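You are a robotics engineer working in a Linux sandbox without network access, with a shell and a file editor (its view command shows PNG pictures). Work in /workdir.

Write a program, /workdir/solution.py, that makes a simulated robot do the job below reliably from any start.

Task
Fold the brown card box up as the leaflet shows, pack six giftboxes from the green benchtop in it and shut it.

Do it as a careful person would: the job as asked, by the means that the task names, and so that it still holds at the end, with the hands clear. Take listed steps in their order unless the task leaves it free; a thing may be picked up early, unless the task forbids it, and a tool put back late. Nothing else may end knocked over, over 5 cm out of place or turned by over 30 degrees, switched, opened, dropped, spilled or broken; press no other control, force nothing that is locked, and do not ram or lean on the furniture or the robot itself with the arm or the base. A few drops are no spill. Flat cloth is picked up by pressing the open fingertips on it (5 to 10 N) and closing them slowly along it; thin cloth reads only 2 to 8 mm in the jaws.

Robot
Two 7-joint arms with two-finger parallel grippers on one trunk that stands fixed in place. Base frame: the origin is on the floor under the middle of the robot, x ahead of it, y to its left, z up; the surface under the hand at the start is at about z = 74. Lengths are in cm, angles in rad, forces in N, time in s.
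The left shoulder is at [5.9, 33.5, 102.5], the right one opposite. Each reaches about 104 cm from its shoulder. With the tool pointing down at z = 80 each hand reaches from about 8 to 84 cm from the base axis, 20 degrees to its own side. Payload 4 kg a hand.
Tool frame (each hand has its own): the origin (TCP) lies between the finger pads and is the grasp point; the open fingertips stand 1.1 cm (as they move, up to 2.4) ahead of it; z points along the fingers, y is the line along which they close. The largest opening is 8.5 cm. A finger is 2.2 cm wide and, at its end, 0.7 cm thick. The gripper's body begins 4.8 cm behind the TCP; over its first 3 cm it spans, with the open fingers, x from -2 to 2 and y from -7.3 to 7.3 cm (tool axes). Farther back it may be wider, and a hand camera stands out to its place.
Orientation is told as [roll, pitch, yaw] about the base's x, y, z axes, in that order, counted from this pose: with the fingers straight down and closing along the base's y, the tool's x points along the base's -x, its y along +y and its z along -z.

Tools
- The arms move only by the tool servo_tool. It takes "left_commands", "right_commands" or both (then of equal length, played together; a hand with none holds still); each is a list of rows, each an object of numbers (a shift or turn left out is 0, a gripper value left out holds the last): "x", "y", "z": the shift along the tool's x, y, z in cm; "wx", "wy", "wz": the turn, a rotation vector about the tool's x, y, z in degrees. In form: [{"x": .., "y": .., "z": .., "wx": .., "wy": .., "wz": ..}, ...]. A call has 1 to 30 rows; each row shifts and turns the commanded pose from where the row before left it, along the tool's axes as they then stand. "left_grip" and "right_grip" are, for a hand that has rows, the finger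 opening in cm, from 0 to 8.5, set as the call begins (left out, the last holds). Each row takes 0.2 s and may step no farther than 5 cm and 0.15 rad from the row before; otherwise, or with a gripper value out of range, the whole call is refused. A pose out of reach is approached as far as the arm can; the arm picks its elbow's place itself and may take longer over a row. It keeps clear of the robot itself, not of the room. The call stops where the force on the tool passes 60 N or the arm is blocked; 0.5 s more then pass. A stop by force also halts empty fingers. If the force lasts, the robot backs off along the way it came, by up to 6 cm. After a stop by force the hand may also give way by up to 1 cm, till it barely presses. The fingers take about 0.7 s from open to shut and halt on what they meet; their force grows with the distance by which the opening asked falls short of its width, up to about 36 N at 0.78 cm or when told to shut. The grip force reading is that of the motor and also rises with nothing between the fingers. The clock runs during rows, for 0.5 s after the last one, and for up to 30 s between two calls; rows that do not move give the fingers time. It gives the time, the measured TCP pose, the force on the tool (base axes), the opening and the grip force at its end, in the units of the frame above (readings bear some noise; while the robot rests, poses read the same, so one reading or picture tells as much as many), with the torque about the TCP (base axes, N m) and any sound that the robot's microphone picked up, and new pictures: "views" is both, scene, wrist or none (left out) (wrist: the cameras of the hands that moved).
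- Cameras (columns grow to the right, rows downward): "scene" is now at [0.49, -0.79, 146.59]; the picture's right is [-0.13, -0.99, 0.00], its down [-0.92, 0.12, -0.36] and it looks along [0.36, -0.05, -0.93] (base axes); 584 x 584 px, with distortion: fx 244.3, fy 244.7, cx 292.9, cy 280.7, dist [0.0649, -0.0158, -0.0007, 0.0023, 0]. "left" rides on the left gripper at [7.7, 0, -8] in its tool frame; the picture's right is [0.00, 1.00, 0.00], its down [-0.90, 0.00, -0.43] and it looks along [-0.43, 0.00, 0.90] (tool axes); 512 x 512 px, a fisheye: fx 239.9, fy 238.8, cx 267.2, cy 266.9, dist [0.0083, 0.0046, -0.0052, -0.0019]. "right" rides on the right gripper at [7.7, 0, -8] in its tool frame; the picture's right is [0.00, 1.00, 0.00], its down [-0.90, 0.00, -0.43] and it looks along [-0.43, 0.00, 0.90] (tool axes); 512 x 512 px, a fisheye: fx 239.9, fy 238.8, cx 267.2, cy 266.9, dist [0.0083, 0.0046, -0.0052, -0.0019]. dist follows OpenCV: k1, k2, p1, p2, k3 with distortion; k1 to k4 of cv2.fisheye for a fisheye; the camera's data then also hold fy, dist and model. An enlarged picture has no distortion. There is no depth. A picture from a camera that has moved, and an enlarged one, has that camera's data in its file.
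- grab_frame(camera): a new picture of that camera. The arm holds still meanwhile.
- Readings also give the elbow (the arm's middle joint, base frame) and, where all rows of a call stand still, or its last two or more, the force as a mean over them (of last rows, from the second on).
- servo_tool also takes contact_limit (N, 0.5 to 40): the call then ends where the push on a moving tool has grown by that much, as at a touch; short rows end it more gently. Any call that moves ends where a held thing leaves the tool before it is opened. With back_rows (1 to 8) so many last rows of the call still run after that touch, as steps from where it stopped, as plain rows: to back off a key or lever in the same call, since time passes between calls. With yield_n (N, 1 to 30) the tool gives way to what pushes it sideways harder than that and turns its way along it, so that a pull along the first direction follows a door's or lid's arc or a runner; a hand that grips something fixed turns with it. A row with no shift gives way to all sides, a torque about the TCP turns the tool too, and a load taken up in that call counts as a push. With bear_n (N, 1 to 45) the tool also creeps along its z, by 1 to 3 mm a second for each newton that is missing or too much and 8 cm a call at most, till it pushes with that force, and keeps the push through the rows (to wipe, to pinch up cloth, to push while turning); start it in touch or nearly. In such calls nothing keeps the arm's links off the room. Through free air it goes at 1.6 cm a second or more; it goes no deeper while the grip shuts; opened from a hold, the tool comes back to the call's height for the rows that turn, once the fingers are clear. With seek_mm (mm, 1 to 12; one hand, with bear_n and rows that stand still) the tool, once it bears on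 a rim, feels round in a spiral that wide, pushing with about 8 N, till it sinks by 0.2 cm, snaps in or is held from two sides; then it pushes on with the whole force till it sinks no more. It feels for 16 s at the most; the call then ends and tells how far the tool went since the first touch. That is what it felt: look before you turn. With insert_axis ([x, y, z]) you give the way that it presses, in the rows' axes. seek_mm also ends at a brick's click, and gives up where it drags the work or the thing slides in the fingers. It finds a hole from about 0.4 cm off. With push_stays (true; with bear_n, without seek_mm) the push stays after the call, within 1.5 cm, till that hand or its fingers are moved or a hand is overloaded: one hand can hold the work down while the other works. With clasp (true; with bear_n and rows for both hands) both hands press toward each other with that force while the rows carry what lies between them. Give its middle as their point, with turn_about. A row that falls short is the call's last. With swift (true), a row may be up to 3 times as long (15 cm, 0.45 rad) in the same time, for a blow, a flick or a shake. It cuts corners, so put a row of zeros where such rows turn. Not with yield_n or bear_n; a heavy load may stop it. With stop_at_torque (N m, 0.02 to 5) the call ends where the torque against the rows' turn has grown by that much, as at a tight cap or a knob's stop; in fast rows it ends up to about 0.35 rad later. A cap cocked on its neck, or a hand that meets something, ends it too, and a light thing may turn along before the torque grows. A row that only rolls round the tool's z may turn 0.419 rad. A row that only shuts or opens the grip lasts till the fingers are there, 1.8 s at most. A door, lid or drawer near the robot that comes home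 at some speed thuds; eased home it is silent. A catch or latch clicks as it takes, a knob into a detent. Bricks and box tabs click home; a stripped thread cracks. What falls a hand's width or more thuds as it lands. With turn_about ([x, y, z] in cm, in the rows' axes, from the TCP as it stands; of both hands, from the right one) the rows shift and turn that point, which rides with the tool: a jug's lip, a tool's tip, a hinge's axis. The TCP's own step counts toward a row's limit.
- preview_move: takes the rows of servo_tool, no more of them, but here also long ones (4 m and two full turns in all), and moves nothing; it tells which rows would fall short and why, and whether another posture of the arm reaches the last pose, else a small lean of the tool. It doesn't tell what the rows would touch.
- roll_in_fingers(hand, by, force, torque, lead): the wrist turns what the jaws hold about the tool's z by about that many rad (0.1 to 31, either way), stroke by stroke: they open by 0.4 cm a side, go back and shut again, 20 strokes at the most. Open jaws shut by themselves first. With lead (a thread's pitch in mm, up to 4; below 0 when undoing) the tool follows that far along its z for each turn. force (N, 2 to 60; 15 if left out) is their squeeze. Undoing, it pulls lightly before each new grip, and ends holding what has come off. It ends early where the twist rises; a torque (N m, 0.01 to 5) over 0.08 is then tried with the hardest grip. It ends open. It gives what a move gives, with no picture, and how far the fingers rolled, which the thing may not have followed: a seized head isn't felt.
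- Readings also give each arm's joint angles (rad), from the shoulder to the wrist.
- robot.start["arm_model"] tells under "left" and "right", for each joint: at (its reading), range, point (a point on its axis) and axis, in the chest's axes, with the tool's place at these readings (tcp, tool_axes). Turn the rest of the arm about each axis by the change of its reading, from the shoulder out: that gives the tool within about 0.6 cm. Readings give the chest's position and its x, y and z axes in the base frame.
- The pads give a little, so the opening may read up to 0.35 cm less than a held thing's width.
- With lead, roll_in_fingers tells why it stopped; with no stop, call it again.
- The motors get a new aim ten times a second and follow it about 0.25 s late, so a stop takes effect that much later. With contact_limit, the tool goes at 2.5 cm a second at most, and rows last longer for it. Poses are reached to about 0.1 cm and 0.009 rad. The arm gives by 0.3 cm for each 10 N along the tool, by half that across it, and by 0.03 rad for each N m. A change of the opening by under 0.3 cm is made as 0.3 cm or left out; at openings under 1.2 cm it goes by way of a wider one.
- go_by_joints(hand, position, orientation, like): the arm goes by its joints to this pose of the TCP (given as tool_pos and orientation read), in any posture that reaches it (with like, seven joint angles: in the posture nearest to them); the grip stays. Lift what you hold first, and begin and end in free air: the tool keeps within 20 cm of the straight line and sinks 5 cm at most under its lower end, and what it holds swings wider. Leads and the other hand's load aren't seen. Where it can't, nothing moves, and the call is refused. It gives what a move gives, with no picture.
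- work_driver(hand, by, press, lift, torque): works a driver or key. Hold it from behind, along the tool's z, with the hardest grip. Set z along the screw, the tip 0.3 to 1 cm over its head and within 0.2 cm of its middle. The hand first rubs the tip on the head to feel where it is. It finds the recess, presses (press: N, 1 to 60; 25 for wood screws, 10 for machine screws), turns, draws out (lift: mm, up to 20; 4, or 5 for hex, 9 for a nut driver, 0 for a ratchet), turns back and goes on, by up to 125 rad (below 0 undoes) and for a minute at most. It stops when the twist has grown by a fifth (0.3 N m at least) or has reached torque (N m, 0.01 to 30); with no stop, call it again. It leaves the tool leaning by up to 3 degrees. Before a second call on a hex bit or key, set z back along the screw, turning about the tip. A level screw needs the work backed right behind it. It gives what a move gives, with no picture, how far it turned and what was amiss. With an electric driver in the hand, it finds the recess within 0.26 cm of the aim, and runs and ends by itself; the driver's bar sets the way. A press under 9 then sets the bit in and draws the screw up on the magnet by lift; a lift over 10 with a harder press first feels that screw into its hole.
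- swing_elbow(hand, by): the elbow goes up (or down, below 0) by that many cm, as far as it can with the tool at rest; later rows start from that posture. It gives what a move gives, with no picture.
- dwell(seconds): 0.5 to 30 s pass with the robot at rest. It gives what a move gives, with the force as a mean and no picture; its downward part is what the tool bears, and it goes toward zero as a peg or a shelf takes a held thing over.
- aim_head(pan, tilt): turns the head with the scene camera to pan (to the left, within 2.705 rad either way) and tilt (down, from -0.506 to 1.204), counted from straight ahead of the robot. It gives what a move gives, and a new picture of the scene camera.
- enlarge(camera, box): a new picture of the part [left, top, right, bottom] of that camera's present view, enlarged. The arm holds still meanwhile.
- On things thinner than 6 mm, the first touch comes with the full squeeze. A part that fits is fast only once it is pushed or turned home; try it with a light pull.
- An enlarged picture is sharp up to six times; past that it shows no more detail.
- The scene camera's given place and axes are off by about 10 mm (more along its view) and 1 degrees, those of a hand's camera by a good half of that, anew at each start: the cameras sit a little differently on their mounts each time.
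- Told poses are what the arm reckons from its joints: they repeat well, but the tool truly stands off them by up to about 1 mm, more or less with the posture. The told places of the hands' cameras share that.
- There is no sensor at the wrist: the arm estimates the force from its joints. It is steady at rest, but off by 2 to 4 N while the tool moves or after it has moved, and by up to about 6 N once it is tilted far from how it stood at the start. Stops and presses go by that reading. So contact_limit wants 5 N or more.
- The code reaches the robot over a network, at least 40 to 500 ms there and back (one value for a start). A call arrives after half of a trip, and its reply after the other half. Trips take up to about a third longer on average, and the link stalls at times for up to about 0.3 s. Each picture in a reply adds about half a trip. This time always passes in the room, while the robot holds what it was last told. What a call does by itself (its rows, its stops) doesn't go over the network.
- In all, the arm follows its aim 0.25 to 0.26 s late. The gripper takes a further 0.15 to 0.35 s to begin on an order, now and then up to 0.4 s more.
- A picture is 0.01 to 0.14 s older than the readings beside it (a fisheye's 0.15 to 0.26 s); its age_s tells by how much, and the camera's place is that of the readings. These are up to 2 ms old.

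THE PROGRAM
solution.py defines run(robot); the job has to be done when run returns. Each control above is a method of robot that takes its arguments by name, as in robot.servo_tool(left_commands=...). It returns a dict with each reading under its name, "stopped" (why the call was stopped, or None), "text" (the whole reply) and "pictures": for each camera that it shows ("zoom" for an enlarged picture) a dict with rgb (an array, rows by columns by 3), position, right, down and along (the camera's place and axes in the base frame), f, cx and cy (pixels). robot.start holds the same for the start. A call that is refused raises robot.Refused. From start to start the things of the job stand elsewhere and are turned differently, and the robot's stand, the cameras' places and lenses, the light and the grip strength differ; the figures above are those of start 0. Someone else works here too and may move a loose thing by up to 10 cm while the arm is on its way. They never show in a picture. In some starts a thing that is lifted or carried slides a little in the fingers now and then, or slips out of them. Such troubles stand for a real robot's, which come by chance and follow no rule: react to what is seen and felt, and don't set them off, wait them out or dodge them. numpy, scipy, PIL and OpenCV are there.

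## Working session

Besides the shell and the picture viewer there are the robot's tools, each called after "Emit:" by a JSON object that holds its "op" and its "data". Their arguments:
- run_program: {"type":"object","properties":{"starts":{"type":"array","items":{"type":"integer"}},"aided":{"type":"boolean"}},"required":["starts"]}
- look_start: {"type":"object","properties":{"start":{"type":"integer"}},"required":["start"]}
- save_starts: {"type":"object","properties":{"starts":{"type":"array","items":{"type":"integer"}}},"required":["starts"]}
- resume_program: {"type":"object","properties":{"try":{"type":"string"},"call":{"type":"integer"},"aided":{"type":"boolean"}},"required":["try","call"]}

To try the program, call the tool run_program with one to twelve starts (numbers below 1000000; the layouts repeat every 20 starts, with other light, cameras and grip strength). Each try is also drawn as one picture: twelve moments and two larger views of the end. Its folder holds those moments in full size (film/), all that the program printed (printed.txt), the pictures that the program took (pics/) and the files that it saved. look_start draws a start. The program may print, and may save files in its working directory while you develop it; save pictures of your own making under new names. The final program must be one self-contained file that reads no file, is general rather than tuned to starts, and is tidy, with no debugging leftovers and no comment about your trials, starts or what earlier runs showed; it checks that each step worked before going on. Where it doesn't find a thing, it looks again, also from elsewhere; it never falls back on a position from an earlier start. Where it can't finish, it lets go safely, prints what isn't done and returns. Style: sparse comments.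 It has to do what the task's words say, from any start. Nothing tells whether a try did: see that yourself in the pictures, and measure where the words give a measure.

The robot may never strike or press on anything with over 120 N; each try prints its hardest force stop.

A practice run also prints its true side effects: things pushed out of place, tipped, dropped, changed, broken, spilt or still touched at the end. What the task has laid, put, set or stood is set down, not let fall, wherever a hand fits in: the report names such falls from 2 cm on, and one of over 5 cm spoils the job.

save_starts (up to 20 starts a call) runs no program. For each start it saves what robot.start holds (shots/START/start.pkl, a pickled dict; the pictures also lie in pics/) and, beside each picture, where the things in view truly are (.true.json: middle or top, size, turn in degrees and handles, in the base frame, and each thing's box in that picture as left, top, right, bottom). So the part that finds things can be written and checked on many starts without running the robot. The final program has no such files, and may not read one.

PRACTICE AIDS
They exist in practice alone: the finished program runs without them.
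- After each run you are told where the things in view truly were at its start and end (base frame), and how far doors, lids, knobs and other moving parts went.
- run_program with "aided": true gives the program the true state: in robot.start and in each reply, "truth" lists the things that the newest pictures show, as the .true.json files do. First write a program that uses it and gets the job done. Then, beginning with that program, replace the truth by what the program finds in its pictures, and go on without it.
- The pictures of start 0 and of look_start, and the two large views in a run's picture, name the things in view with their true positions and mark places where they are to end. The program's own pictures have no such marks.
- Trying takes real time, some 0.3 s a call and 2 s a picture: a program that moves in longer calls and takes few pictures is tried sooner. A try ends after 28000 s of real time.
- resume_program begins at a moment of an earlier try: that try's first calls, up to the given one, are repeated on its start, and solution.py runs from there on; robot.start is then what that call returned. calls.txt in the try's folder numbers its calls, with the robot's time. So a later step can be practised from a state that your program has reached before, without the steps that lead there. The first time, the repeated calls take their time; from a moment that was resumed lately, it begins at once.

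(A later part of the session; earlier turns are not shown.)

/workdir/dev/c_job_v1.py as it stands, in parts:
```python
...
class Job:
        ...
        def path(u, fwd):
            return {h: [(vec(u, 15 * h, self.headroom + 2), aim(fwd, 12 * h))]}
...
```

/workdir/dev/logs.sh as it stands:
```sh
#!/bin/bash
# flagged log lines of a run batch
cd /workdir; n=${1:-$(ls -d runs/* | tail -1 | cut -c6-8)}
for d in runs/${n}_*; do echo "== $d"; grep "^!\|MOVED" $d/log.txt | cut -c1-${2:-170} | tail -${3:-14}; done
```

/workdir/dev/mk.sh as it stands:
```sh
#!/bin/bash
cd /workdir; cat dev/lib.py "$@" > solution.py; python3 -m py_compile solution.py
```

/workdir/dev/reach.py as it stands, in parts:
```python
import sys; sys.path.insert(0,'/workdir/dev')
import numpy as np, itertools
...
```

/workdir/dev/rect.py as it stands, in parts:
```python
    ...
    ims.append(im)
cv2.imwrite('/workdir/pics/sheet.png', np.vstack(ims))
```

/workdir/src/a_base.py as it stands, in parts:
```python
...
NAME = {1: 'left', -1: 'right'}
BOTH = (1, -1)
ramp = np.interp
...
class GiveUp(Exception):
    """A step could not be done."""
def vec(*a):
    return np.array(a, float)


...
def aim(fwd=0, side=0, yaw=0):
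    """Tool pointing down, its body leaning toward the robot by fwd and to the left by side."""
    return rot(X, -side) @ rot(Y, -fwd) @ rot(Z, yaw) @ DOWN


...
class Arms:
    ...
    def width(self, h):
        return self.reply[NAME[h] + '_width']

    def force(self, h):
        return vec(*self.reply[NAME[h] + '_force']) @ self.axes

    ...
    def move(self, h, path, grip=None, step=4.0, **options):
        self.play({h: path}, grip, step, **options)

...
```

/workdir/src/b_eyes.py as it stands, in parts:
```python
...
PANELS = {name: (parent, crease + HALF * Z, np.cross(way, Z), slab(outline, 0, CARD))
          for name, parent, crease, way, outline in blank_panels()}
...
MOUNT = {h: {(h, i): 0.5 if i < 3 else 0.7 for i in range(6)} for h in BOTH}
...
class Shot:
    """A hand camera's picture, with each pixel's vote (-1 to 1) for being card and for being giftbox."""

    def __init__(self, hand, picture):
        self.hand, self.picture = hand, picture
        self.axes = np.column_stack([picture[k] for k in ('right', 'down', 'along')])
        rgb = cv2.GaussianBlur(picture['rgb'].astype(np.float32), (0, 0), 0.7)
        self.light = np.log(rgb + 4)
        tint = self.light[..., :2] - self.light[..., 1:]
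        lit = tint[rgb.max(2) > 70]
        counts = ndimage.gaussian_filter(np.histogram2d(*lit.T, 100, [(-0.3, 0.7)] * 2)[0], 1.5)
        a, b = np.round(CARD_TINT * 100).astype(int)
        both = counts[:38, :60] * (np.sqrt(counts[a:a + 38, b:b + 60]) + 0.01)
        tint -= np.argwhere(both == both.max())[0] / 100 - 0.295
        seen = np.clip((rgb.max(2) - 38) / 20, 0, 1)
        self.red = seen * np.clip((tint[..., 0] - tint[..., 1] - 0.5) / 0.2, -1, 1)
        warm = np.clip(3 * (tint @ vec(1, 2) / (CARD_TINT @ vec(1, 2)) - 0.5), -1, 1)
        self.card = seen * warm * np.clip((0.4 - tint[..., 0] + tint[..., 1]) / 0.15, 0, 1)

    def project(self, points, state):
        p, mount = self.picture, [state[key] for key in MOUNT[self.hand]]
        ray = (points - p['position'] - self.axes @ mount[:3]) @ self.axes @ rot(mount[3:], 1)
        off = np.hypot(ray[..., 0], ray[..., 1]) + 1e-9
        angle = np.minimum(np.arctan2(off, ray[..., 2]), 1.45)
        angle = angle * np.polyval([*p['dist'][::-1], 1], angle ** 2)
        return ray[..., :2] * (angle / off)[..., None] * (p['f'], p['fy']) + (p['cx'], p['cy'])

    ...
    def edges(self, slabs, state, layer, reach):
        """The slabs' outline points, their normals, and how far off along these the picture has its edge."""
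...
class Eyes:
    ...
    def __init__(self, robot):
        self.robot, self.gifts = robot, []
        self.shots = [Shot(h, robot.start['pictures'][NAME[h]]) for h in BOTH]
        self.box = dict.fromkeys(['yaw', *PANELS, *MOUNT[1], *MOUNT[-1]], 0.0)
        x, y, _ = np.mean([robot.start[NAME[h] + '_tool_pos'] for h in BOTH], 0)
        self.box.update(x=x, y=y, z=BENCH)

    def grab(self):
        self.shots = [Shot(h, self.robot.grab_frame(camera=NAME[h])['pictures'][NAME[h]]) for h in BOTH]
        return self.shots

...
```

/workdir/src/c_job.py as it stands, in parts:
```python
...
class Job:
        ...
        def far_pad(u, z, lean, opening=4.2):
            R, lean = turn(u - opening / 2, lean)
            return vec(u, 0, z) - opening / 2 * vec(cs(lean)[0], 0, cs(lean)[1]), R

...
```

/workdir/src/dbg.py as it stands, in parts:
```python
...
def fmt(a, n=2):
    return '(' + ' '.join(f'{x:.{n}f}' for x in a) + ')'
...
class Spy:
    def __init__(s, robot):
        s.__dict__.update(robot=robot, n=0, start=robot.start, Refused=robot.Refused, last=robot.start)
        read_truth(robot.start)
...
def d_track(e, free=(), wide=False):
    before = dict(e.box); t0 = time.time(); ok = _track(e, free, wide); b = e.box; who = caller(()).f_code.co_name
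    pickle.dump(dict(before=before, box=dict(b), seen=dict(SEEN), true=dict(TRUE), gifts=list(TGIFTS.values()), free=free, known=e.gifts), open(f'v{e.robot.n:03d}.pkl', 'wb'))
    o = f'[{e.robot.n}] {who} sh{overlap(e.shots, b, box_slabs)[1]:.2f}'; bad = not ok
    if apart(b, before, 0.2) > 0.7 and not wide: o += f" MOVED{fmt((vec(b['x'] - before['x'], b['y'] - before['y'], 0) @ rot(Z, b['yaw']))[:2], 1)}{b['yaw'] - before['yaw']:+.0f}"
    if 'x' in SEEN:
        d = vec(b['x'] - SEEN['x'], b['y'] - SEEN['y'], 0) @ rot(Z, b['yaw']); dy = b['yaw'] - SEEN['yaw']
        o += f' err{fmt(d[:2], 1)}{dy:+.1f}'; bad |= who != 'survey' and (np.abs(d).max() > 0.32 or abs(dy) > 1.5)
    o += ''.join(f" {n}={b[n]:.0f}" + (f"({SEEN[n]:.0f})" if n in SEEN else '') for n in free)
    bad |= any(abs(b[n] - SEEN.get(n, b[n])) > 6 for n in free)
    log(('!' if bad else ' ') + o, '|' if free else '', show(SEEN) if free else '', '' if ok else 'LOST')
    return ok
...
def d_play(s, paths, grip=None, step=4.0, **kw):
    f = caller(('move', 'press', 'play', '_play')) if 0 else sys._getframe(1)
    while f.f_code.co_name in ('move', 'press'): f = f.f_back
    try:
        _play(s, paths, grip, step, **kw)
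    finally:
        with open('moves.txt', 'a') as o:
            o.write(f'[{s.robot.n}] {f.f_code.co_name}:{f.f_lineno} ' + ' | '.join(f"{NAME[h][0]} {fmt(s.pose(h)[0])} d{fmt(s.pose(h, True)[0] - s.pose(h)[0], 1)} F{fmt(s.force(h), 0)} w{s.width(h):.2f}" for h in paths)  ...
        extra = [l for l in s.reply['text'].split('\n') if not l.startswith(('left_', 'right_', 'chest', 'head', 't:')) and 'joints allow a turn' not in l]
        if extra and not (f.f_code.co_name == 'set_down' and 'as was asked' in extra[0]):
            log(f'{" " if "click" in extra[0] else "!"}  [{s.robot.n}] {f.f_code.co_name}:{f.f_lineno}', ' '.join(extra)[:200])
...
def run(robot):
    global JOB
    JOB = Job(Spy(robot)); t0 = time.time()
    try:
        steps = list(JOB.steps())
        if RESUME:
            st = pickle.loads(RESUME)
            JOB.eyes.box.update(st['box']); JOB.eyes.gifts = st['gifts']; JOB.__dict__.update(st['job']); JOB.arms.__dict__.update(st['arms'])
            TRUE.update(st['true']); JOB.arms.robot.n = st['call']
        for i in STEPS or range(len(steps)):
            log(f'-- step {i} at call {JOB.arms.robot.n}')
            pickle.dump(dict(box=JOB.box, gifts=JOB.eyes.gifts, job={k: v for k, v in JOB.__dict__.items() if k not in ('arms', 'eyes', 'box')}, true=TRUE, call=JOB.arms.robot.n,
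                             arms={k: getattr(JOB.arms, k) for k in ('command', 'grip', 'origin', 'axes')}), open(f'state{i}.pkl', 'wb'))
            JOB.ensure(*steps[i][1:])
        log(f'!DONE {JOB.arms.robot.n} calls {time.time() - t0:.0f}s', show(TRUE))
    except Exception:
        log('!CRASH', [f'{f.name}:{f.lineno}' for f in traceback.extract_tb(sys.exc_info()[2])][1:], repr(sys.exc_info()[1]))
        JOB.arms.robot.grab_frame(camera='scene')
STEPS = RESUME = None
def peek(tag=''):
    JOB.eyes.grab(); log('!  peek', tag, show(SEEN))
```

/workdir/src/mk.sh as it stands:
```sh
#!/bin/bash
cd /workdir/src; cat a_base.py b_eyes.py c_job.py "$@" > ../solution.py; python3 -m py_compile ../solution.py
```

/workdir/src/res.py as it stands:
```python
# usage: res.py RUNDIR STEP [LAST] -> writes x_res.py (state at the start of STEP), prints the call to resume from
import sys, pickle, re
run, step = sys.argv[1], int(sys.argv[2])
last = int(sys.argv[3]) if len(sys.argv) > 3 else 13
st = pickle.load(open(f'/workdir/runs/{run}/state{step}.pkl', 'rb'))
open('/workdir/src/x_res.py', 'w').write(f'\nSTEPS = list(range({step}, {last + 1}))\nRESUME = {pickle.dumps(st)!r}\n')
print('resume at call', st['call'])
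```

Emit:
{"op": "run_program", "data": {"starts": [0,3], "aided": true}}

```text
start 0: the program ran to its end; ended at 292 s after 131 calls; force stops 0; side effects: none; picture: runs/042_start0/film.png
truly, at the start (base frame, cm): brown card box middle [42.2, 2.9, 74.1], turned -91.0 degrees; giftbox middle [28.6, 23.1, 74.8], turned -115.0 degrees; brown card box inside top [42.4, 2.9, 74.3], turned -91.0 degrees; giftbox middle [42.4, 23.7, 74.8], turned -90.0 degrees; giftbox middle [52.7, -21.5, 74.8], turned -63.0 degrees; giftbox middle [29.4, -20.5, 74.8], turned -96.0 degrees; giftbox middle [51.0, 22.2, 74.8], turned -61.0 degrees; giftbox middle [38.8, -16.4, 74.8], turned -116.0 degrees; brown card box right back ear middle [51.0, -9.3, 74.1], turned to 0.0 degrees (shut 90.0, open 0.0); brown card box right lid wing middle [60.0, -8.6, 74.1], turned to 0.0 degrees (shut 90.0, open 0.0); brown card box right side middle [42.0, -9.2, 74.1], turned to 0.0 degrees (shut 90.0, open 0.0); brown card box left back ear middle [51.5, 14.8, 74.1], turned to 0.0 degrees (shut 90.0, open 0.0); brown card box left side middle [42.5, 15.0, 74.1], turned to 0.0 degrees (shut 90.0, open 0.0); brown card box back wall middle [51.3, 2.8, 74.1], turned to -0.0 degrees (shut 90.0, open 0.0); brown card box lid middle [59.9, 2.6, 74.1], turned to 0.0 degrees (shut 90.0, open 0.0); brown card box right front ear middle [32.7, -9.0, 74.1], turned to 0.0 degrees (shut 90.0, open 0.0)
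truly, at the end (base frame, cm): brown card box middle [41.3, 3.0, 74.2], turned -91.0 degrees; giftbox middle [28.6, 23.1, 74.8], turned -115.0 degrees; brown card box inside top [41.5, 3.0, 74.3], turned -91.0 degrees; giftbox middle [42.4, 23.7, 74.8], turned -90.0 degrees; giftbox middle [52.7, -21.5, 74.8], turned -63.0 degrees; giftbox middle [29.4, -20.5, 74.8], turned -96.0 degrees; giftbox middle [51.0, 22.2, 74.8], turned -61.0 degrees; giftbox middle [38.8, -16.4, 74.8], turned -116.0 degrees; brown card box right side middle [41.2, -7.5, 76.1], turned to 80.0 degrees (shut 90.0, open 0.0); brown card box left side middle [41.5, 13.4, 76.1], turned to 82.2 degrees (shut 90.0, open 0.0); brown card box right back ear middle [48.1, -5.4, 76.4], turned to 87.9 degrees (shut 90.0, open 0.0); brown card box left back ear middle [48.4, 11.0, 76.4], turned to 88.5 degrees (shut 90.0, open 0.0); brown card box right front ear middle [34.4, -5.0, 76.5], turned to 90.9 degrees (shut 90.0, open 0.0); brown card box left front ear middle [34.6, 11.1, 76.4], turned to 89.6 degrees (shut 90.0, open 0.0); brown card box left lid wing middle [59.5, 13.8, 74.2], turned to 0.0 degrees (shut 90.0, open 0.0); brown card box right lid wing middle [59.1, -8.5, 74.2], turned to 0.0 degrees (shut 90.0, open 0.0)
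truly, parts that move: brown card box right back ear turns from 90 (shut) to 0 (open) degrees: 0 at the start, -28.5 to 151.4 on the way, 87.9 at the end; brown card box right lid wing turns from 90 (shut) to 0 (open) degrees: 0 at the start, 0 to 0 on the way, 0 at the end; brown card box right side turns from 90 (shut) to 0 (open) degrees: 0 at the start, 0 to 146.5 on the way, 80 at the end; brown card box left back ear turns from 90 (shut) to 0 (open) degrees: 0 at the start, -42.6 to 151.5 on the way, 88.5 at the end; brown card box left side turns from 90 (shut) to 0 (open) degrees: 0 at the start, 0 to 149.8 on the way, 82.2 at the end; brown card box back wall turns from 90 (shut) to 0 (open) degrees: -0 at the start, -0 to -0 on the way, 0 at the end; brown card box lid turns from 90 (shut) to 0 (open) degrees: 0 at the start, 0 to 0 on the way, -0 at the end; brown card box right front ear turns from 90 (shut) to 0 (open) degrees: 0 at the start, -28.6 to 156.1 on the way, 90.9 at the end

start 3: the program ran to its end; ended at 691 s after 289 calls; force stops 1, the hardest at 60 N; side effects: none; picture: runs/042_start3/film.png
truly, at the start (base frame, cm): brown card box middle [51.9, -7.4, 74.1], turned -101.0 degrees; giftbox middle [49.1, 14.9, 74.8], turned -68.0 degrees; brown card box inside top [52.1, -7.4, 74.3], turned -101.0 degrees; giftbox middle [68.2, 7.6, 74.8], turned -95.0 degrees; giftbox middle [38.8, 15.4, 74.8], turned -97.0 degrees; giftbox middle [61.5, -26.5, 74.8], turned -87.0 degrees; giftbox middle [46.7, -25.7, 74.8], turned -110.0 degrees; giftbox middle [57.7, -32.7, 74.8], turned -94.0 degrees; brown card box left side middle [54.1, 4.5, 74.1], turned to 0.0 degrees (shut 90.0, open 0.0); brown card box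 left front ear middle [45.0, 6.2, 74.1], turned to 0.0 degrees (shut 90.0, open 0.0); brown card box left back ear middle [63.0, 2.9, 74.1], turned to 0.0 degrees (shut 90.0, open 0.0); brown card box front wall middle [42.9, -5.7, 74.1], turned to -0.0 degrees (shut 90.0, open 0.0); brown card box wall top middle [40.7, -5.3, 74.1], turned to -0.0 degrees (shut 90.0, open 0.0); brown card box back wall middle [60.9, -9.0, 74.1], turned to -0.0 degrees (shut 90.0, open 0.0); brown card box left lid wing middle [71.6, 0.3, 74.1], turned to 0.0 degrees (shut 90.0, open 0.0); brown card box inner wall middle [38.5, -4.9, 74.1], turned to 0.0 degrees (shut 90.0, open 0.0)
truly, at the end (base frame, cm): brown card box middle [50.8, -7.4, 74.2], turned -98.0 degrees; giftbox middle [49.1, 14.9, 74.8], turned -68.0 degrees; brown card box inside top [50.9, -7.4, 74.3], turned -98.0 degrees; giftbox middle [68.2, 7.6, 74.8], turned -95.0 degrees; giftbox middle [38.8, 15.4, 74.8], turned -97.0 degrees; giftbox middle [61.5, -26.5, 74.8], turned -87.0 degrees; giftbox middle [46.7, -25.7, 74.8], turned -110.0 degrees; giftbox middle [57.7, -32.7, 74.8], turned -94.0 degrees; brown card box right back ear middle [56.7, -16.4, 76.2], turned to 80.7 degrees (shut 90.0, open 0.0); brown card box right side middle [49.3, -17.5, 76.1], turned to 87.2 degrees (shut 90.0, open 0.0); brown card box left back ear middle [58.7, -0.5, 76.1], turned to 87.8 degrees (shut 90.0, open 0.0); brown card box left side middle [52.2, 2.7, 76.1], turned to 89.1 degrees (shut 90.0, open 0.0); brown card box right lid wing middle [66.9, -21.0, 74.2], turned to 0.0 degrees (shut 90.0, open 0.0); brown card box left lid wing middle [70.1, 1.1, 74.2], turned to 0.0 degrees (shut 90.0, open 0.0); brown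 card box right front ear middle [42.9, -14.2, 76.2], turned to 89.7 degrees (shut 90.0, open 0.0); brown card box left front ear middle [45.1, 1.3, 76.1], turned to 88.5 degrees (shut 90.0, open 0.0)
truly, parts that move: brown card box left side turns from 90 (shut) to 0 (open) degrees: 0 at the start, 0 to 150.5 on the way, 89.1 at the end; brown card box left front ear turns from 90 (shut) to 0 (open) degrees: 0 at the start, -45.1 to 152.3 on the way, 88.5 at the end; brown card box left back ear turns from 90 (shut) to 0 (open) degrees: 0 at the start, -45.1 to 151.2 on the way, 87.8 at the end; brown card box front wall turns from 90 (shut) to 0 (open) degrees: -0 at the start, -0 to 90.8 on the way, 51.6 at the end; brown card box wall top turns from 90 (shut) to 0 (open) degrees: -0 at the start, -0 to 98.2 on the way, 57.5 at the end; brown card box back wall turns from 90 (shut) to 0 (open) degrees: -0 at the start, -0.7 to 1.5 on the way, 0 at the end; brown card box left lid wing turns from 90 (shut) to 0 (open) degrees: 0 at the start, 0 to 0 on the way, 0 at the end; brown card box inner wall turns from 90 (shut) to 0 (open) degrees: 0 at the start, 0 to 101.7 on the way, 53.7 at the end
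```

```bash
cd /workdir; cat runs/042_start0/log.txt | cut -c1-170; dev/logs.sh | sed -n '/start3/,$p'
```

```text
-- step 0 at call 0
 [0] survey sh0.89 err(-0.0 -0.7)-0.3   
 [9] survey sh0.87 err(-0.1 -0.5)-0.4   
 calib z 74.00>74.25 (0.98 0.97 0.99 0.99 0.95 0.95)
 calib z 73.95>73.95 
 [21] gifts seen 5 known 5 true 6
 [24] look sh0.96 err(0.2 -0.1)-0.3   
-- step 1 at call 24
 [31] glance sh0.94 err(0.2 -0.1)-0.2   
 [43] look sh0.95 err(0.3 -0.1)-0.3 left side=87(88) | S:88/0 EF:-21/? EB:-21/0 
-- step 2 at call 43
 [50] glance sh0.91 err(0.2 -0.1)-0.3   
 [62] look sh0.94 err(0.2 -0.0)-0.2 right side=87(87) | S:88/87 EF:-21/-14 EB:-21/-14 
-- step 3 at call 62
 [69] glance sh0.94 err(0.2 -0.0)-0.1   
 [80] look sh0.95 err(0.2 -0.1)-0.1 left front ear=88(90) left back ear=88(88) | S:82/87 EF:90/-13 EB:88/-13 
-- step 4 at call 80
 [87] glance sh0.93 err(0.3 -0.1)-0.1   
 [98] look sh0.95 err(0.2 -0.1)-0.1 right front ear=88(91) right back ear=88(88) | S:82/80 EF:90/91 EB:88/88 
-- step 5 at call 98
   lift_front (40.0 8.0) room 5.0
![101] glance sh0.44 err(0.2 -0.1)-0.1   LOST
!RETREAT ['lift_front:754', 'take_sides:726', 'glance:577'] the box has moved
!  [103] retreat:594 right hand out of reach, approached as far as the arm can: row 9 (row 9: joint 6 at its end (1 is at the shoulder); short by 0.4 cm and 0.0 rad)
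 [106] look sh0.95 err(0.2 -0.1)-0.1 front wall=-0 | S:82/80 EF:90/91 EB:88/88 
   lift_front (40.0 8.0) room 5.0
![109] glance sh0.45 err(0.2 -0.1)-0.1   LOST
!RETREAT ['lift_front:754', 'take_sides:726', 'glance:577'] the box has moved
 [114] look sh0.95 err(0.2 -0.1)-0.1 front wall=-0 | S:82/80 EF:90/91 EB:88/88 
   lift_front (40.0 8.0) room 5.0
![117] glance sh0.43 err(0.2 -0.1)-0.1   LOST
!RETREAT ['lift_front:754', 'take_sides:726', 'glance:577'] the box has moved
 [122] look sh0.95 err(0.2 -0.1)-0.1 front wall=-0 | S:82/80 EF:90/91 EB:88/88 
   lift_front (40.0 8.0) room 5.0
![125] glance sh0.45 err(0.2 -0.1)-0.1   LOST
!RETREAT ['lift_front:754', 'take_sides:726', 'glance:577'] the box has moved
 [130] look sh0.94 err(0.2 -0.1)-0.1 front wall=-1 | S:82/80 EF:90/91 EB:88/88 
!CRASH ['ensure:1100'] GiveUp(Blocked('the box has moved'))
== runs/042_start3
!  [275] lock_front:818 stops so far: 1, the hardest at 60 N
!  [276] lock_front:819 stops so far: 1, the hardest at 60 N
!  [277] lock_front:820 stops so far: 1, the hardest at 60 N
!  [278] lock_front:818 stops so far: 1, the hardest at 60 N
!  [279] lock_front:819 stops so far: 1, the hardest at 60 N
!  [280] lock_front:820 stops so far: 1, the hardest at 60 N
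!  [281] lock_front:818 stops so far: 1, the hardest at 60 N
!  [282] lock_front:819 stops so far: 1, the hardest at 60 N
!  [283] lock_front:820 stops so far: 1, the hardest at 60 N
!RETREAT ['lock_front:822'] the tabs did not click
!  [284] retreat:594 stops so far: 1, the hardest at 60 N
!  [285] retreat:594 stops so far: 1, the hardest at 60 N
!  [286] park:557 stops so far: 1, the hardest at 60 N
!CRASH ['ensure:1100'] GiveUp(Blocked('the tabs did not click'))
```

```bash
cd /workdir && cat > dev/off.py <<'E'
import pickle, glob, json, time, sys, os
exec(open('/workdir/src/a_base.py').read() + open('/workdir/src/b_eyes.py').read())
def picture(run, n, cam):
    f = f'/workdir/runs/{run}/pics/{n:03d}_{cam}'
    p = {k: np.array(v) if isinstance(v, list) else v for k, v in json.load(open(f + '.json')).items()}
    p['rgb'] = cv2.imread(f + '.png')[..., ::-1]; return p
def load(run, n): return pickle.load(open(f'/workdir/runs/{run}/v{n:03d}.pkl', 'rb'))
def index(run, n):
    """picture numbers of the two grabs that end at call n"""
    calls = [l.split() for l in open(f'/workdir/runs/{run}/calls.txt')]
    k = sum(c[3] == 'grab_frame' for c in calls if c[0].isdigit() and int(c[0]) <= n)
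    return k - 1, k
def shots_at(run, n):
    a, b = index(run, n) if n else (0, 0)
    return [Shot(1, picture(run, a, 'left')), Shot(-1, picture(run, b, 'right'))]
def fresh(): return {**dict.fromkeys(['x', 'y', 'yaw', *PANELS, *MOUNT[1], *MOUNT[-1]], 0.0), 'z': 74.0}
def draw(shot, state, model=None, layer='card', size=None, lines=True):
    model = model or box_slabs
    im = np.ascontiguousarray(shot.picture['rgb'][..., ::-1]); k = 2; im = cv2.resize(im, None, fx=k, fy=k, interpolation=cv2.INTER_CUBIC)
    if lines:
        sl = model(state); which, n, off = shot.edges(sl, state, layer, 4)
        for s in sl: cv2.polylines(im, [np.round(16 * (k * shot.project(s[1], state) + 0.5)).astype('i4')], True, (255, 0, 0), 1, cv2.LINE_AA, 4)
        mid = shot.project(np.hstack([(s + np.roll(s, -1, 1)) / 2 for s in sl])[which], state)
        for q, o in zip(mid + n * off[:, None], off): cv2.circle(im, tuple(np.round(k * q + 0.5).astype(int).tolist()), 2, (0, 255, 0) if abs(o) < 1 else (0, 0, 255), -1)
    return cv2.resize(im, (size, size), interpolation=cv2.INTER_AREA) if size else im
def sheet(ims, cols):
    while len(ims) % cols: ims.append(ims[0] * 0)
    cv2.imwrite('/workdir/pics/sheet.png', np.vstack([np.hstack(ims[i:i + cols]) for i in range(0, len(ims), cols)]))
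E
cat > dev/vs.py <<'E'
# vs.py RUN size cols N[l|r][n=no overlay][v=votes]...
import sys; sys.path.insert(0, '/workdir/dev')
from off import *
run = sys.argv[1]; size = int(sys.argv[2]); ims = []
for a in sys.argv[4:]:
    n = int(a.rstrip('lrnv'))
    for s in shots_at(run, n):
        if 'l' in a and s.hand == -1 or 'r' in a and s.hand == 1: continue
        if 'v' in a: im = cv2.resize(np.dstack([127 + 127 * s.card] * 2 + [127 + 127 * np.maximum(s.card, s.red)]).astype('u1'), (size, size))
        else: im = draw(s, None if 'n' in a else load(run, n)['box'], size=size, lines='n' not in a)
        cv2.putText(im, f"{n}{NAME[s.hand][0]}", (3, 16), 0, 0.6, (0, 255, 255), 1); ims.append(im)
sheet(ims, int(sys.argv[3]))
E
sed -i "s/if not l.startswith(('left_', 'right_', 'chest', 'head', 't:'))/if not l.startswith(('left_', 'right_', 'chest', 'head', 't:', 'stops so far'))/" src/dbg.py
ls runs/042_start0/pics | tail -4; grep -v "stops so far" runs/042_start3/log.txt | sed -n '/step 4/,$p' | cut -c1-150 | head -24; grep "_front" runs/042_start3/moves.txt | head -44 | cut -c1-110; python3 dev/vs.py 042_start0 400 4 101 101v
```

```text
161_right.json
161_right.png
162_scene.json
162_scene.png
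-- step 4 at call 80
 [87] glance sh0.95 err(0.2 -0.2)-0.0   
 [98] look sh0.95 err(0.1 -0.1)-0.1 right front ear=88(90) right back ear=88(90) | S:82/81 EF:88/90 EB:88/90 
-- step 5 at call 98
   lift_front (20.0 12.0) room 5.6
 [101] glance sh0.91 err(0.1 -0.1)-0.2   
 [111] look sh0.95 err(0.2 -0.2)+0.0 front wall=35 | S:89/87 EF:88/89 EB:88/90 
-- step 6 at call 111
 [118] glance sh0.95 err(0.1 -0.2)-0.1   
!RETREAT ['lock_front:813', 'pinch_front:828'] stopped in row 3 (right hand): the force on the tool passed 
 [146] look sh0.94 err(0.2 -0.2)+0.7 front wall=43 | S:89/87 EF:88/88 EB:88/85 
 [153] glance sh0.94 err(-0.1 -0.1)+0.5   
!RETREAT ['lock_front:822'] the tabs did not click
 [194] look sh0.95 err(0.2 -0.2)+0.2 front wall=37 | S:89/86 EF:88/90 EB:88/81 
 [201] glance sh0.93 err(0.1 -0.2)+0.0   
!RETREAT ['lock_front:822'] the tabs did not click
 [242] look sh0.94 err(0.2 -0.2)+0.6 front wall=36 | S:89/87 EF:88/90 EB:88/81 
 [249] glance sh0.95 err(0.0 -0.2)+0.5   
!RETREAT ['lock_front:822'] the tabs did not click
 [288] look sh0.94 err(0.1 -0.2)+0.3 front wall=39 | S:89/87 EF:88/90 EB:88/81 
!CRASH ['ensure:1100'] GiveUp(Blocked('the tabs did not click'))
[106] lift_front:757 l (0.02 10.17 1.49) d(-0.0 -0.0 -0.2) F(-3 -0 4) w0.29 | r (0.03 -10.19 1.33) d(-0.0 0.0 
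[119] lock_front:799 l (-12.11 0.03 11.87) d(0.1 -0.0 0.1) F(-1 -2 -0) w0.00 
[120] lock_front:802 l (-16.55 0.20 2.44) d(0.0 -0.2 0.2) F(0 -1 2) w0.00 
[121] lock_front:803 l (-9.95 0.09 5.93) d(0.0 -0.1 0.2) F(-4 -1 -0) w0.00 
[123] lock_front:804 l (-4.36 0.02 4.44) d(-0.2 -0.0 -0.3) F(1 -2 7) w0.00 
[125] lock_front:806 l (-10.51 0.05 9.43) d(0.0 -0.1 0.1) F(-0 -2 1) w0.00 
[126] lock_front:808 l (-11.80 0.09 5.39) d(-0.0 -0.1 0.2) F(-2 -1 1) w4.20 
[127] lock_front:809 l (-5.62 0.03 3.29) d(-0.1 -0.0 -0.0) F(-2 -1 4) w4.20 
[128] lock_front:810 l (-5.56 0.06 2.44) d(-0.1 -0.1 -0.1) F(-2 -2 6) w4.24 
[130] lock_front:811 l (-5.79 0.07 2.40) d(-0.1 -0.1 -0.1) F(-1 2 1) w3.24 
[132] pinch_front:828 l (-6.04 -0.11 0.97) d(-0.0 0.1 -0.5) F(-1 -2 7) w3.00 
[134] pinch_front:831 l (-6.27 -0.07 0.80) d(-0.1 0.1 -0.2) F(-1 -1 5) w2.35 
[135] pinch_front:831 l (-6.29 -0.08 0.88) d(-0.4 0.1 -0.2) F(4 -4 4) w2.21 
[136] pinch_front:831 l (-6.36 -0.06 0.96) d(-0.5 0.1 -0.2) F(7 -2 1) w2.16 
[137] pinch_front:828 l (-6.06 -0.10 0.71) d(0.0 0.1 -0.2) F(-2 -2 3) w3.04 
[138] pinch_front:831 l (-6.36 0.00 0.46) d(0.0 -0.0 0.1) F(1 -1 -1) w2.23 
[139] pinch_front:831 l (-6.51 -0.02 0.50) d(-0.1 0.0 0.1) F(4 -0 -2) w1.84 
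[140] pinch_front:831 l (-6.72 -0.02 0.61) d(-0.1 0.0 0.2) F(6 0 -5) w1.40 
[141] pinch_front:828 l (-6.67 -0.03 0.97) d(0.0 0.0 0.0) F(-0 -1 -1) w2.92 
[154] lock_front:799 l (-12.04 0.04 11.95) d(0.0 -0.0 0.0) F(-0 -2 0) w0.00 
[155] lock_front:802 l (-16.54 0.03 2.50) d(0.0 -0.0 0.1) F(-0 -1 2) w0.00 
[156] lock_front:803 l (-9.84 0.05 6.04) d(-0.1 -0.0 0.1) F(-1 -2 0) w0.00 
[158] lock_front:804 l (-4.43 -0.01 4.22) d(-0.2 0.0 -0.1) F(2 -1 6) w0.00 
[160] lock_front:806 l (-10.41 0.02 9.43) d(-0.1 -0.0 0.1) F(-0 -0 0) w0.00 
[161] lock_front:808 l (-11.73 0.01 5.45) d(-0.1 -0.0 0.1) F(-1 -1 1) w4.15 
[162] lock_front:809 l (-5.71 0.02 3.32) d(0.0 -0.0 -0.1) F(-3 -1 5) w4.75 
[163] lock_front:810 l (-5.71 -0.01 2.30) d(0.1 0.0 0.0) F(-3 -1 6) w4.72 
[165] lock_front:811 l (-6.08 -0.08 2.42) d(0.2 0.1 -0.1) F(-6 -0 10) w3.79 
[166] pinch_front:828 l (-6.03 -0.17 0.61) d(-0.0 0.2 -0.1) F(-1 -2 6) w4.92 
[167] pinch_front:831 l (-5.99 -0.09 0.62) d(-0.4 0.1 -0.1) F(5 -3 3) w5.52 
[168] pinch_front:831 l (-6.25 -0.10 0.54) d(-0.4 0.1 0.1) F(7 -3 2) w6.04 
[169] pinch_front:831 l (-6.28 -0.08 0.78) d(-0.6 0.1 0.0) F(9 -3 1) w6.31 
[170] pinch_front:828 l (-6.26 -0.07 0.43) d(0.2 0.1 0.1) F(-5 -2 6) w6.19 
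[171] pinch_front:831 l (-6.36 -0.07 0.42) d(0.0 0.1 0.1) F(-1 -3 4) w6.17 
[172] pinch_front:831 l (-6.20 -0.04 0.50) d(-0.5 0.0 0.1) F(6 -3 2) w6.19 
[173] pinch_front:831 l (-6.29 -0.06 0.78) d(-0.6 0.1 0.0) F(8 -1 3) w6.53 
[174] pinch_front:828 l (-6.31 -0.02 0.39) d(0.3 0.0 0.1) F(-5 -1 5) w6.40 
[175] pinch_front:831 l (-6.45 -0.05 0.41) d(0.1 0.0 0.1) F(-2 -5 2) w6.31 
[176] pinch_front:831 l (-6.26 -0.06 0.51) d(-0.4 0.1 0.1) F(5 -5 2) w6.36 
[177] pinch_front:831 l (-6.34 -0.03 0.85) d(-0.5 0.0 -0.1) F(8 -3 3) w6.60 
[178] pinch_front:834 l (-6.76 -0.01 0.71) d(0.1 0.0 0.1) F(0 -2 3) w6.60 
[180] pinch_front:835 l (-6.78 0.04 7.05) d(-0.0 -0.0 -0.1) F(1 -1 -1) w2.48 
[181] lock_front:818 l (-6.56 0.11 4.79) d(0.1 -0.1 0.0) F(0 -1 1) w0.00 
[182] lock_front:819 l (-6.33 -0.02 4.19) d(-0.2 0.0 -1.4) F(-3 4 24) w0.00 Traceback (most recent call last):
  File "/workdir/dev/vs.py", line 7, in <module>
    for s in shots_at(run, n):
             ~~~~~~~~^^^^^^^^
  File "/workdir/dev/off.py", line 15, in shots_at
    return [Shot(1, picture(run, a, 'left')), Shot(-1, picture(run, b, 'right'))]
                    ~~~~~~~^^^^^^^^^^^^^^^^
  File "/workdir/dev/off.py", line 5, in picture
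    p = {k: np.array(v) if isinstance(v, list) else v for k, v in json.load(open(f + '.json')).items()}
                                                                            ~~~~^^^^^^^^^^^^^
FileNotFoundError: [Errno 2] No such file or directory: '/workdir/runs/042_start0/pics/025_left.json'
```

View /workdir/pics/sheet.png

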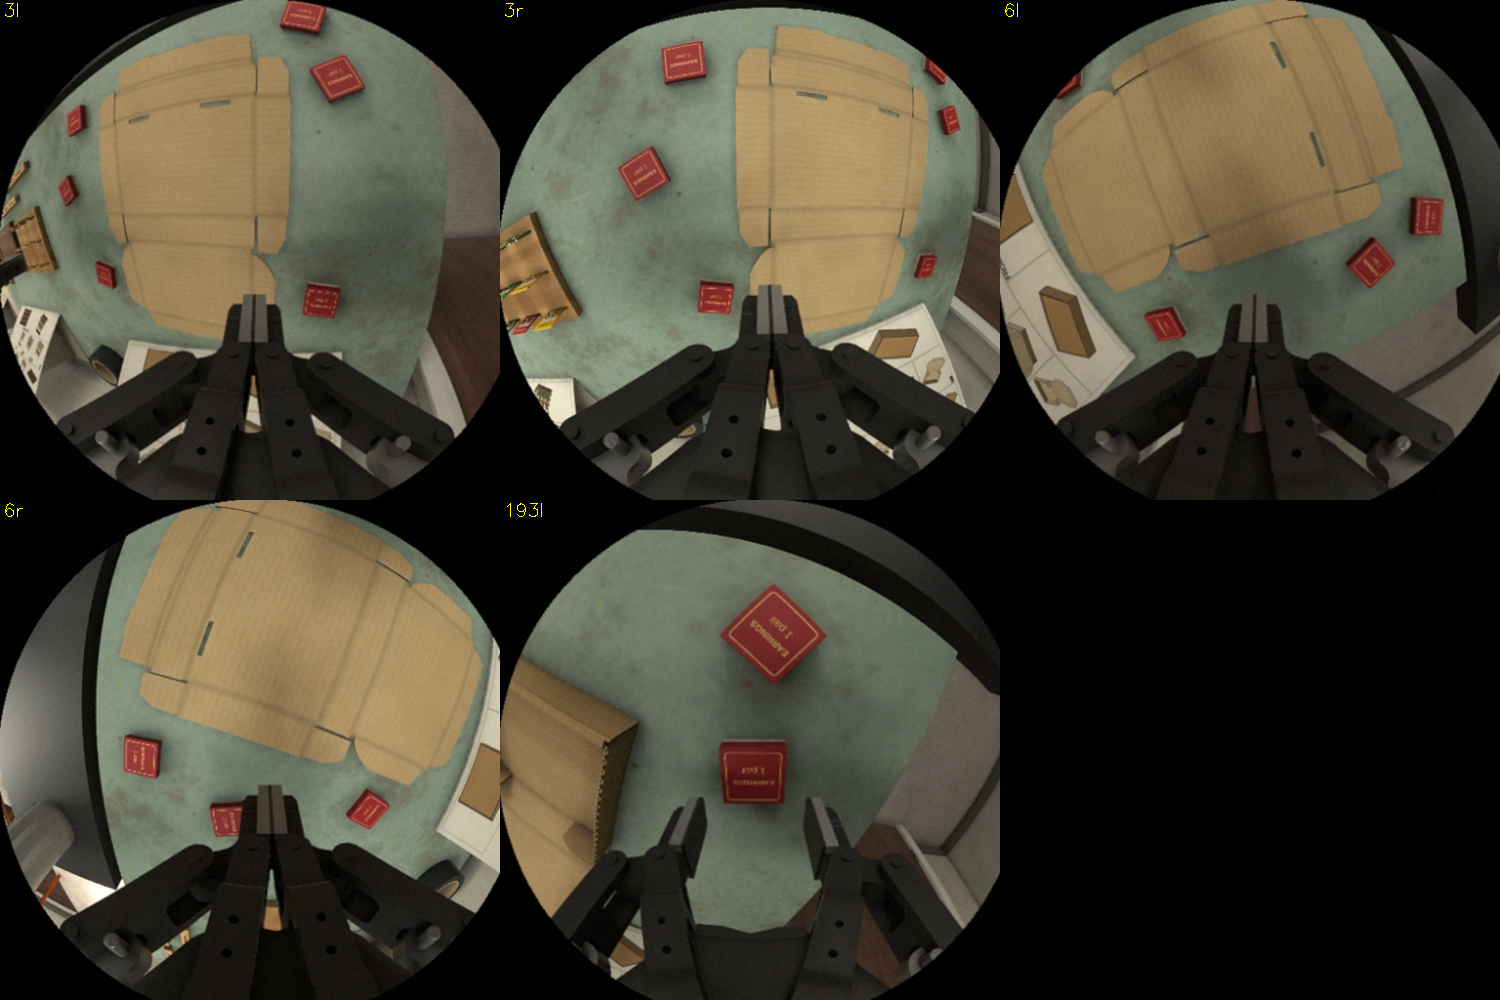

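```bash
cd /workdir && ls runs/042_start0/pics/*.png | xargs -n1 basename | head -12 | tr '\n' ' '; python3 - <<'E'
s=open('/workdir/dev/off.py').read()
s=s.replace("    return k - 1, k\n","""    nums = sorted(int(os.path.basename(f)[:3]) for f in glob.glob(f'/workdir/runs/{run}/pics/*.png') if not os.path.basename(f).startswith('000'))
    return nums[k - 2], nums[k - 1]
""")
open('/workdir/dev/off.py','w').write(s)
E
python3 dev/vs.py 042_start0 400 4 101 101v
```

```text
000_left.png 000_right.png 000_scene.png 002_left.png 003_right.png 006_left.png 007_right.png 009_left.png 010_right.png 028_left.png 029_right.png 037_left.png xargs: basename: terminated by signal 13
```

View /workdir/pics/sheet.png

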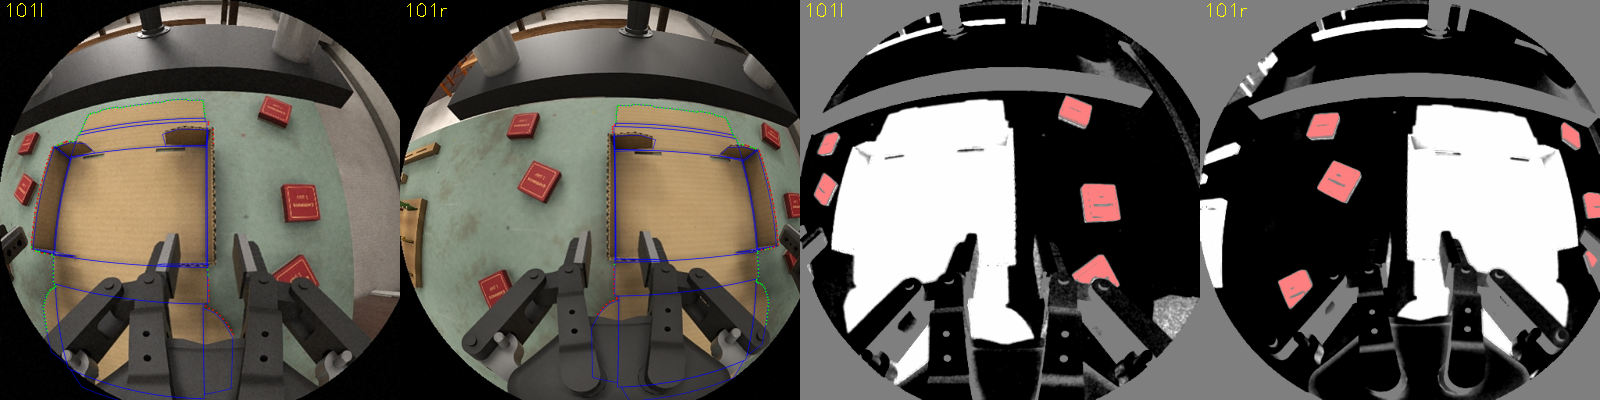

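```bash
cd /workdir/src && python3 - <<'E'
s = open('b_eyes.py').read()
s = s.replace('''    def __init__(self, hand, picture):
        self.hand, self.picture = hand, picture
''', '''    def __init__(self, hand, reply):
        self.hand, self.picture = hand, reply['pictures'][NAME[hand]]
        picture, opening = self.picture, reply[NAME[hand] + '_width']
''')
s = s.replace('''        self.card = seen * warm * np.clip((0.4 - tint[..., 0] + tint[..., 1]) / 0.15, 0, 1)
''', '''        self.card = seen * warm * np.clip((0.4 - tint[..., 0] + tint[..., 1]) / 0.15, 0, 1)
        rows, columns = np.indices(seen.shape)
        top = ramp(np.abs(columns - picture['cx']) / picture['f'], [0.18, 0.4, 0.95] + opening * vec(0.067, 0.06, 0.02),
                   [0.05, 0.27, 0.5])
        gripper = (rows - picture['cy']) / picture['f'] > top
        self.card[gripper] = np.maximum(self.card[gripper], 0)
''')
s = s.replace("Shot(h, robot.start['pictures'][NAME[h]])", "Shot(h, robot.start)")
s = s.replace("Shot(h, self.robot.grab_frame(camera=NAME[h])['pictures'][NAME[h]])", "Shot(h, self.robot.grab_frame(camera=NAME[h]))")
open('b_eyes.py', 'w').write(s)
s = open('../dev/off.py').read()
s = s.replace("    return [Shot(1, picture(run, a, 'left')), Shot(-1, picture(run, b, 'right'))]", """    w = (load(run, n).get('width') if os.path.exists(f'/workdir/runs/{run}/v{n:03d}.pkl') else None) or {1: W, -1: W}
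    return [Shot(h, {'pictures': {NAME[h]: picture(run, k, NAME[h])}, NAME[h] + '_width': w[h]}) for h, k in ((1, a), (-1, b))]""")
s = s.replace("def picture(", "W = float(os.environ.get('W', 0))\ndef picture(")
open('../dev/off.py', 'w').write(s)
s = open('dbg.py').read()
s = s.replace("known=e.gifts)", "known=e.gifts, width={h: JOB.arms.width(h) for h in BOTH})")
open('dbg.py', 'w').write(s)
E
cd ..; W=3.6 python3 dev/vs.py 042_start0 330 4 101lv 101ln; cp pics/sheet.png pics/a.png; W=0 python3 dev/vs.py 042_start0 330 4 87rv 87rn; cp pics/sheet.png pics/b.png;  W=8.5 python3 dev/vs.py 042_start0 330 4 0lv 0ln; python3 -c "
import cv2,numpy as np
cv2.imwrite('pics/sheet.png',np.hstack([cv2.imread(f'pics/{n}.png')[:,:660] for n in ('a','b','sheet')]))"
cd src; python3 res.py 042_start3 6 6; cat > x_exp.py <<'E'
def pinch_front(self, h, side, far_pad):
    arms, R = self.arms, aim(0, side * h, 90 * h)
    def pk(t):
        peek(f"{t} w{arms.width(h):.2f} g{arms.reply[NAME[h] + '_gripper_force']:.0f} hold{fmt(arms.force(-h), 0)}")
    pk('start')
    arms.move(h, [far_pad(-4.6, 1.5, -4, 2.9), far_pad(-4.6, 0.4, -4, 2.9)], grip=2.9, step=0.3); pk('low')
    for opening, lean, z in ((1.9, 0, 0.55), (1.3, 5, 0.65), (0, 9, 0.8)):
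        tip = (-7.3 + max(opening, 0.9) / 2, 0, z)
        arms.move(h, [(tip, aim(lean, side * h, 90 * h))] * 4, grip=opening, step=0.3); pk(opening)
    raise GiveUp('x')
Job.pinch_front = pinch_front
E
./mk.sh dbg.py x_res.py x_exp.py
```

```text
resume at call 111
```

View /workdir/pics/sheet.png

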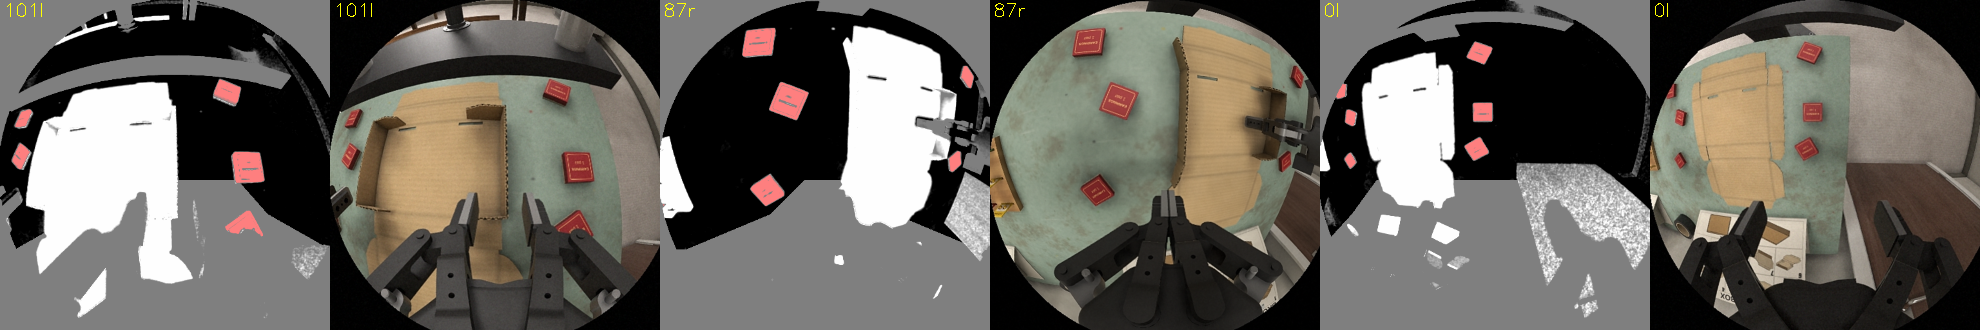

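Emit:
{"op": "resume_program", "data": {"try": "042_start3", "call": 111, "aided": true}}

```text
start 3: the program crashed; ended at 257 s after 0 calls; force stops 0; side effects: none; picture: runs/043_start3/film.png
truly, at the start (base frame, cm): brown card box middle [51.9, -7.4, 74.1], turned -101.0 degrees; giftbox middle [49.1, 14.9, 74.8], turned -68.0 degrees; brown card box inside top [52.1, -7.4, 74.3], turned -101.0 degrees; giftbox middle [68.2, 7.6, 74.8], turned -95.0 degrees; giftbox middle [38.8, 15.4, 74.8], turned -97.0 degrees; giftbox middle [61.5, -26.5, 74.8], turned -87.0 degrees; giftbox middle [46.7, -25.7, 74.8], turned -110.0 degrees; giftbox middle [57.7, -32.7, 74.8], turned -94.0 degrees; brown card box left side middle [54.1, 4.5, 74.1], turned to 0.0 degrees (shut 90.0, open 0.0); brown card box left front ear middle [45.0, 6.2, 74.1], turned to 0.0 degrees (shut 90.0, open 0.0); brown card box left back ear middle [63.0, 2.9, 74.1], turned to 0.0 degrees (shut 90.0, open 0.0); brown card box front wall middle [42.9, -5.7, 74.1], turned to -0.0 degrees (shut 90.0, open 0.0); brown card box wall top middle [40.7, -5.3, 74.1], turned to -0.0 degrees (shut 90.0, open 0.0); brown card box back wall middle [60.9, -9.0, 74.1], turned to -0.0 degrees (shut 90.0, open 0.0); brown card box left lid wing middle [71.6, 0.3, 74.1], turned to 0.0 degrees (shut 90.0, open 0.0); brown card box inner wall middle [38.5, -4.9, 74.1], turned to 0.0 degrees (shut 90.0, open 0.0)
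truly, at the end (base frame, cm): brown card box middle [50.9, -7.5, 74.2], turned -100.0 degrees; giftbox middle [49.1, 14.9, 74.8], turned -68.0 degrees; brown card box inside top [51.1, -7.6, 74.3], turned -100.0 degrees; giftbox middle [68.2, 7.6, 74.8], turned -95.0 degrees; giftbox middle [38.8, 15.4, 74.8], turned -97.0 degrees; giftbox middle [61.5, -26.5, 74.8], turned -87.0 degrees; giftbox middle [46.7, -25.7, 74.8], turned -110.0 degrees; giftbox middle [57.7, -32.7, 74.8], turned -94.0 degrees; brown card box right side middle [49.1, -17.6, 76.1], turned to 87.3 degrees (shut 90.0, open 0.0); brown card box left side middle [52.8, 2.5, 76.1], turned to 89.2 degrees (shut 90.0, open 0.0); brown card box right back ear middle [56.2, -16.7, 76.2], turned to 89.5 degrees (shut 90.0, open 0.0); brown card box left back ear middle [59.2, -1.0, 76.1], turned to 87.9 degrees (shut 90.0, open 0.0); brown card box right front ear middle [42.8, -14.0, 76.2], turned to 88.8 degrees (shut 90.0, open 0.0); brown card box left front ear middle [45.5, 1.3, 76.1], turned to 87.8 degrees (shut 90.0, open 0.0); brown card box right lid wing middle [66.6, -21.7, 74.2], turned to 0.0 degrees (shut 90.0, open 0.0); brown card box left lid wing middle [70.6, 0.2, 74.2], turned to 0.0 degrees (shut 90.0, open 0.0)
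truly, parts that move: brown card box left side turns from 90 (shut) to 0 (open) degrees: 0 at the start, 0 to 150.5 on the way, 89.2 at the end; brown card box left front ear turns from 90 (shut) to 0 (open) degrees: 0 at the start, -45.1 to 152.3 on the way, 87.8 at the end; brown card box left back ear turns from 90 (shut) to 0 (open) degrees: 0 at the start, -45.1 to 151.2 on the way, 87.9 at the end; brown card box front wall turns from 90 (shut) to 0 (open) degrees: -0 at the start, -0 to 65.4 on the way, 35.4 at the end; brown card box wall top turns from 90 (shut) to 0 (open) degrees: -0 at the start, -0 to -0 on the way, -0 at the end; brown card box back wall turns from 90 (shut) to 0 (open) degrees: -0 at the start, -0.7 to 1.5 on the way, -0.1 at the end; brown card box left lid wing turns from 90 (shut) to 0 (open) degrees: 0 at the start, 0 to 0 on the way, 0 at the end; brown card box inner wall turns from 90 (shut) to 0 (open) degrees: 0 at the start, 0 to 0 on the way, -0 at the end
Traceback (most recent call last):
  File "solution.py", line 1219, in run
    JOB = Job(Spy(robot)); t0 = time.time()
  File "solution.py", line 527, in __init__
    self.arms, self.eyes = Arms(robot), Eyes(robot)
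                                        ~~~~^^^^^^^
  File "solution.py", line 475, in __init__
    self.shots = [Shot(h, robot.start) for h in BOTH]
                  ~~~~^^^^^^^^^^^^^^^^
  File "solution.py", line 275, in __init__
    self.hand, self.picture = hand, reply['pictures'][NAME[hand]]
                                    ~~~~~~~~~~~~~~~~~^^^^^^^^^^^^
KeyError: 'left'
```

```bash
cd /workdir; cat runs/043_start3/log.txt | cut -c1-170; tail -5 runs/043_start3/moves.txt; ls runs/043_start3/pics/*.png | tail -14 | xargs -n1 basename | tr '\n' ' '
```

```text
141_right.png cat: runs/043_start3/log.txt: No such file or directory
tail: cannot open 'runs/043_start3/moves.txt' for reading: No such file or directory
```

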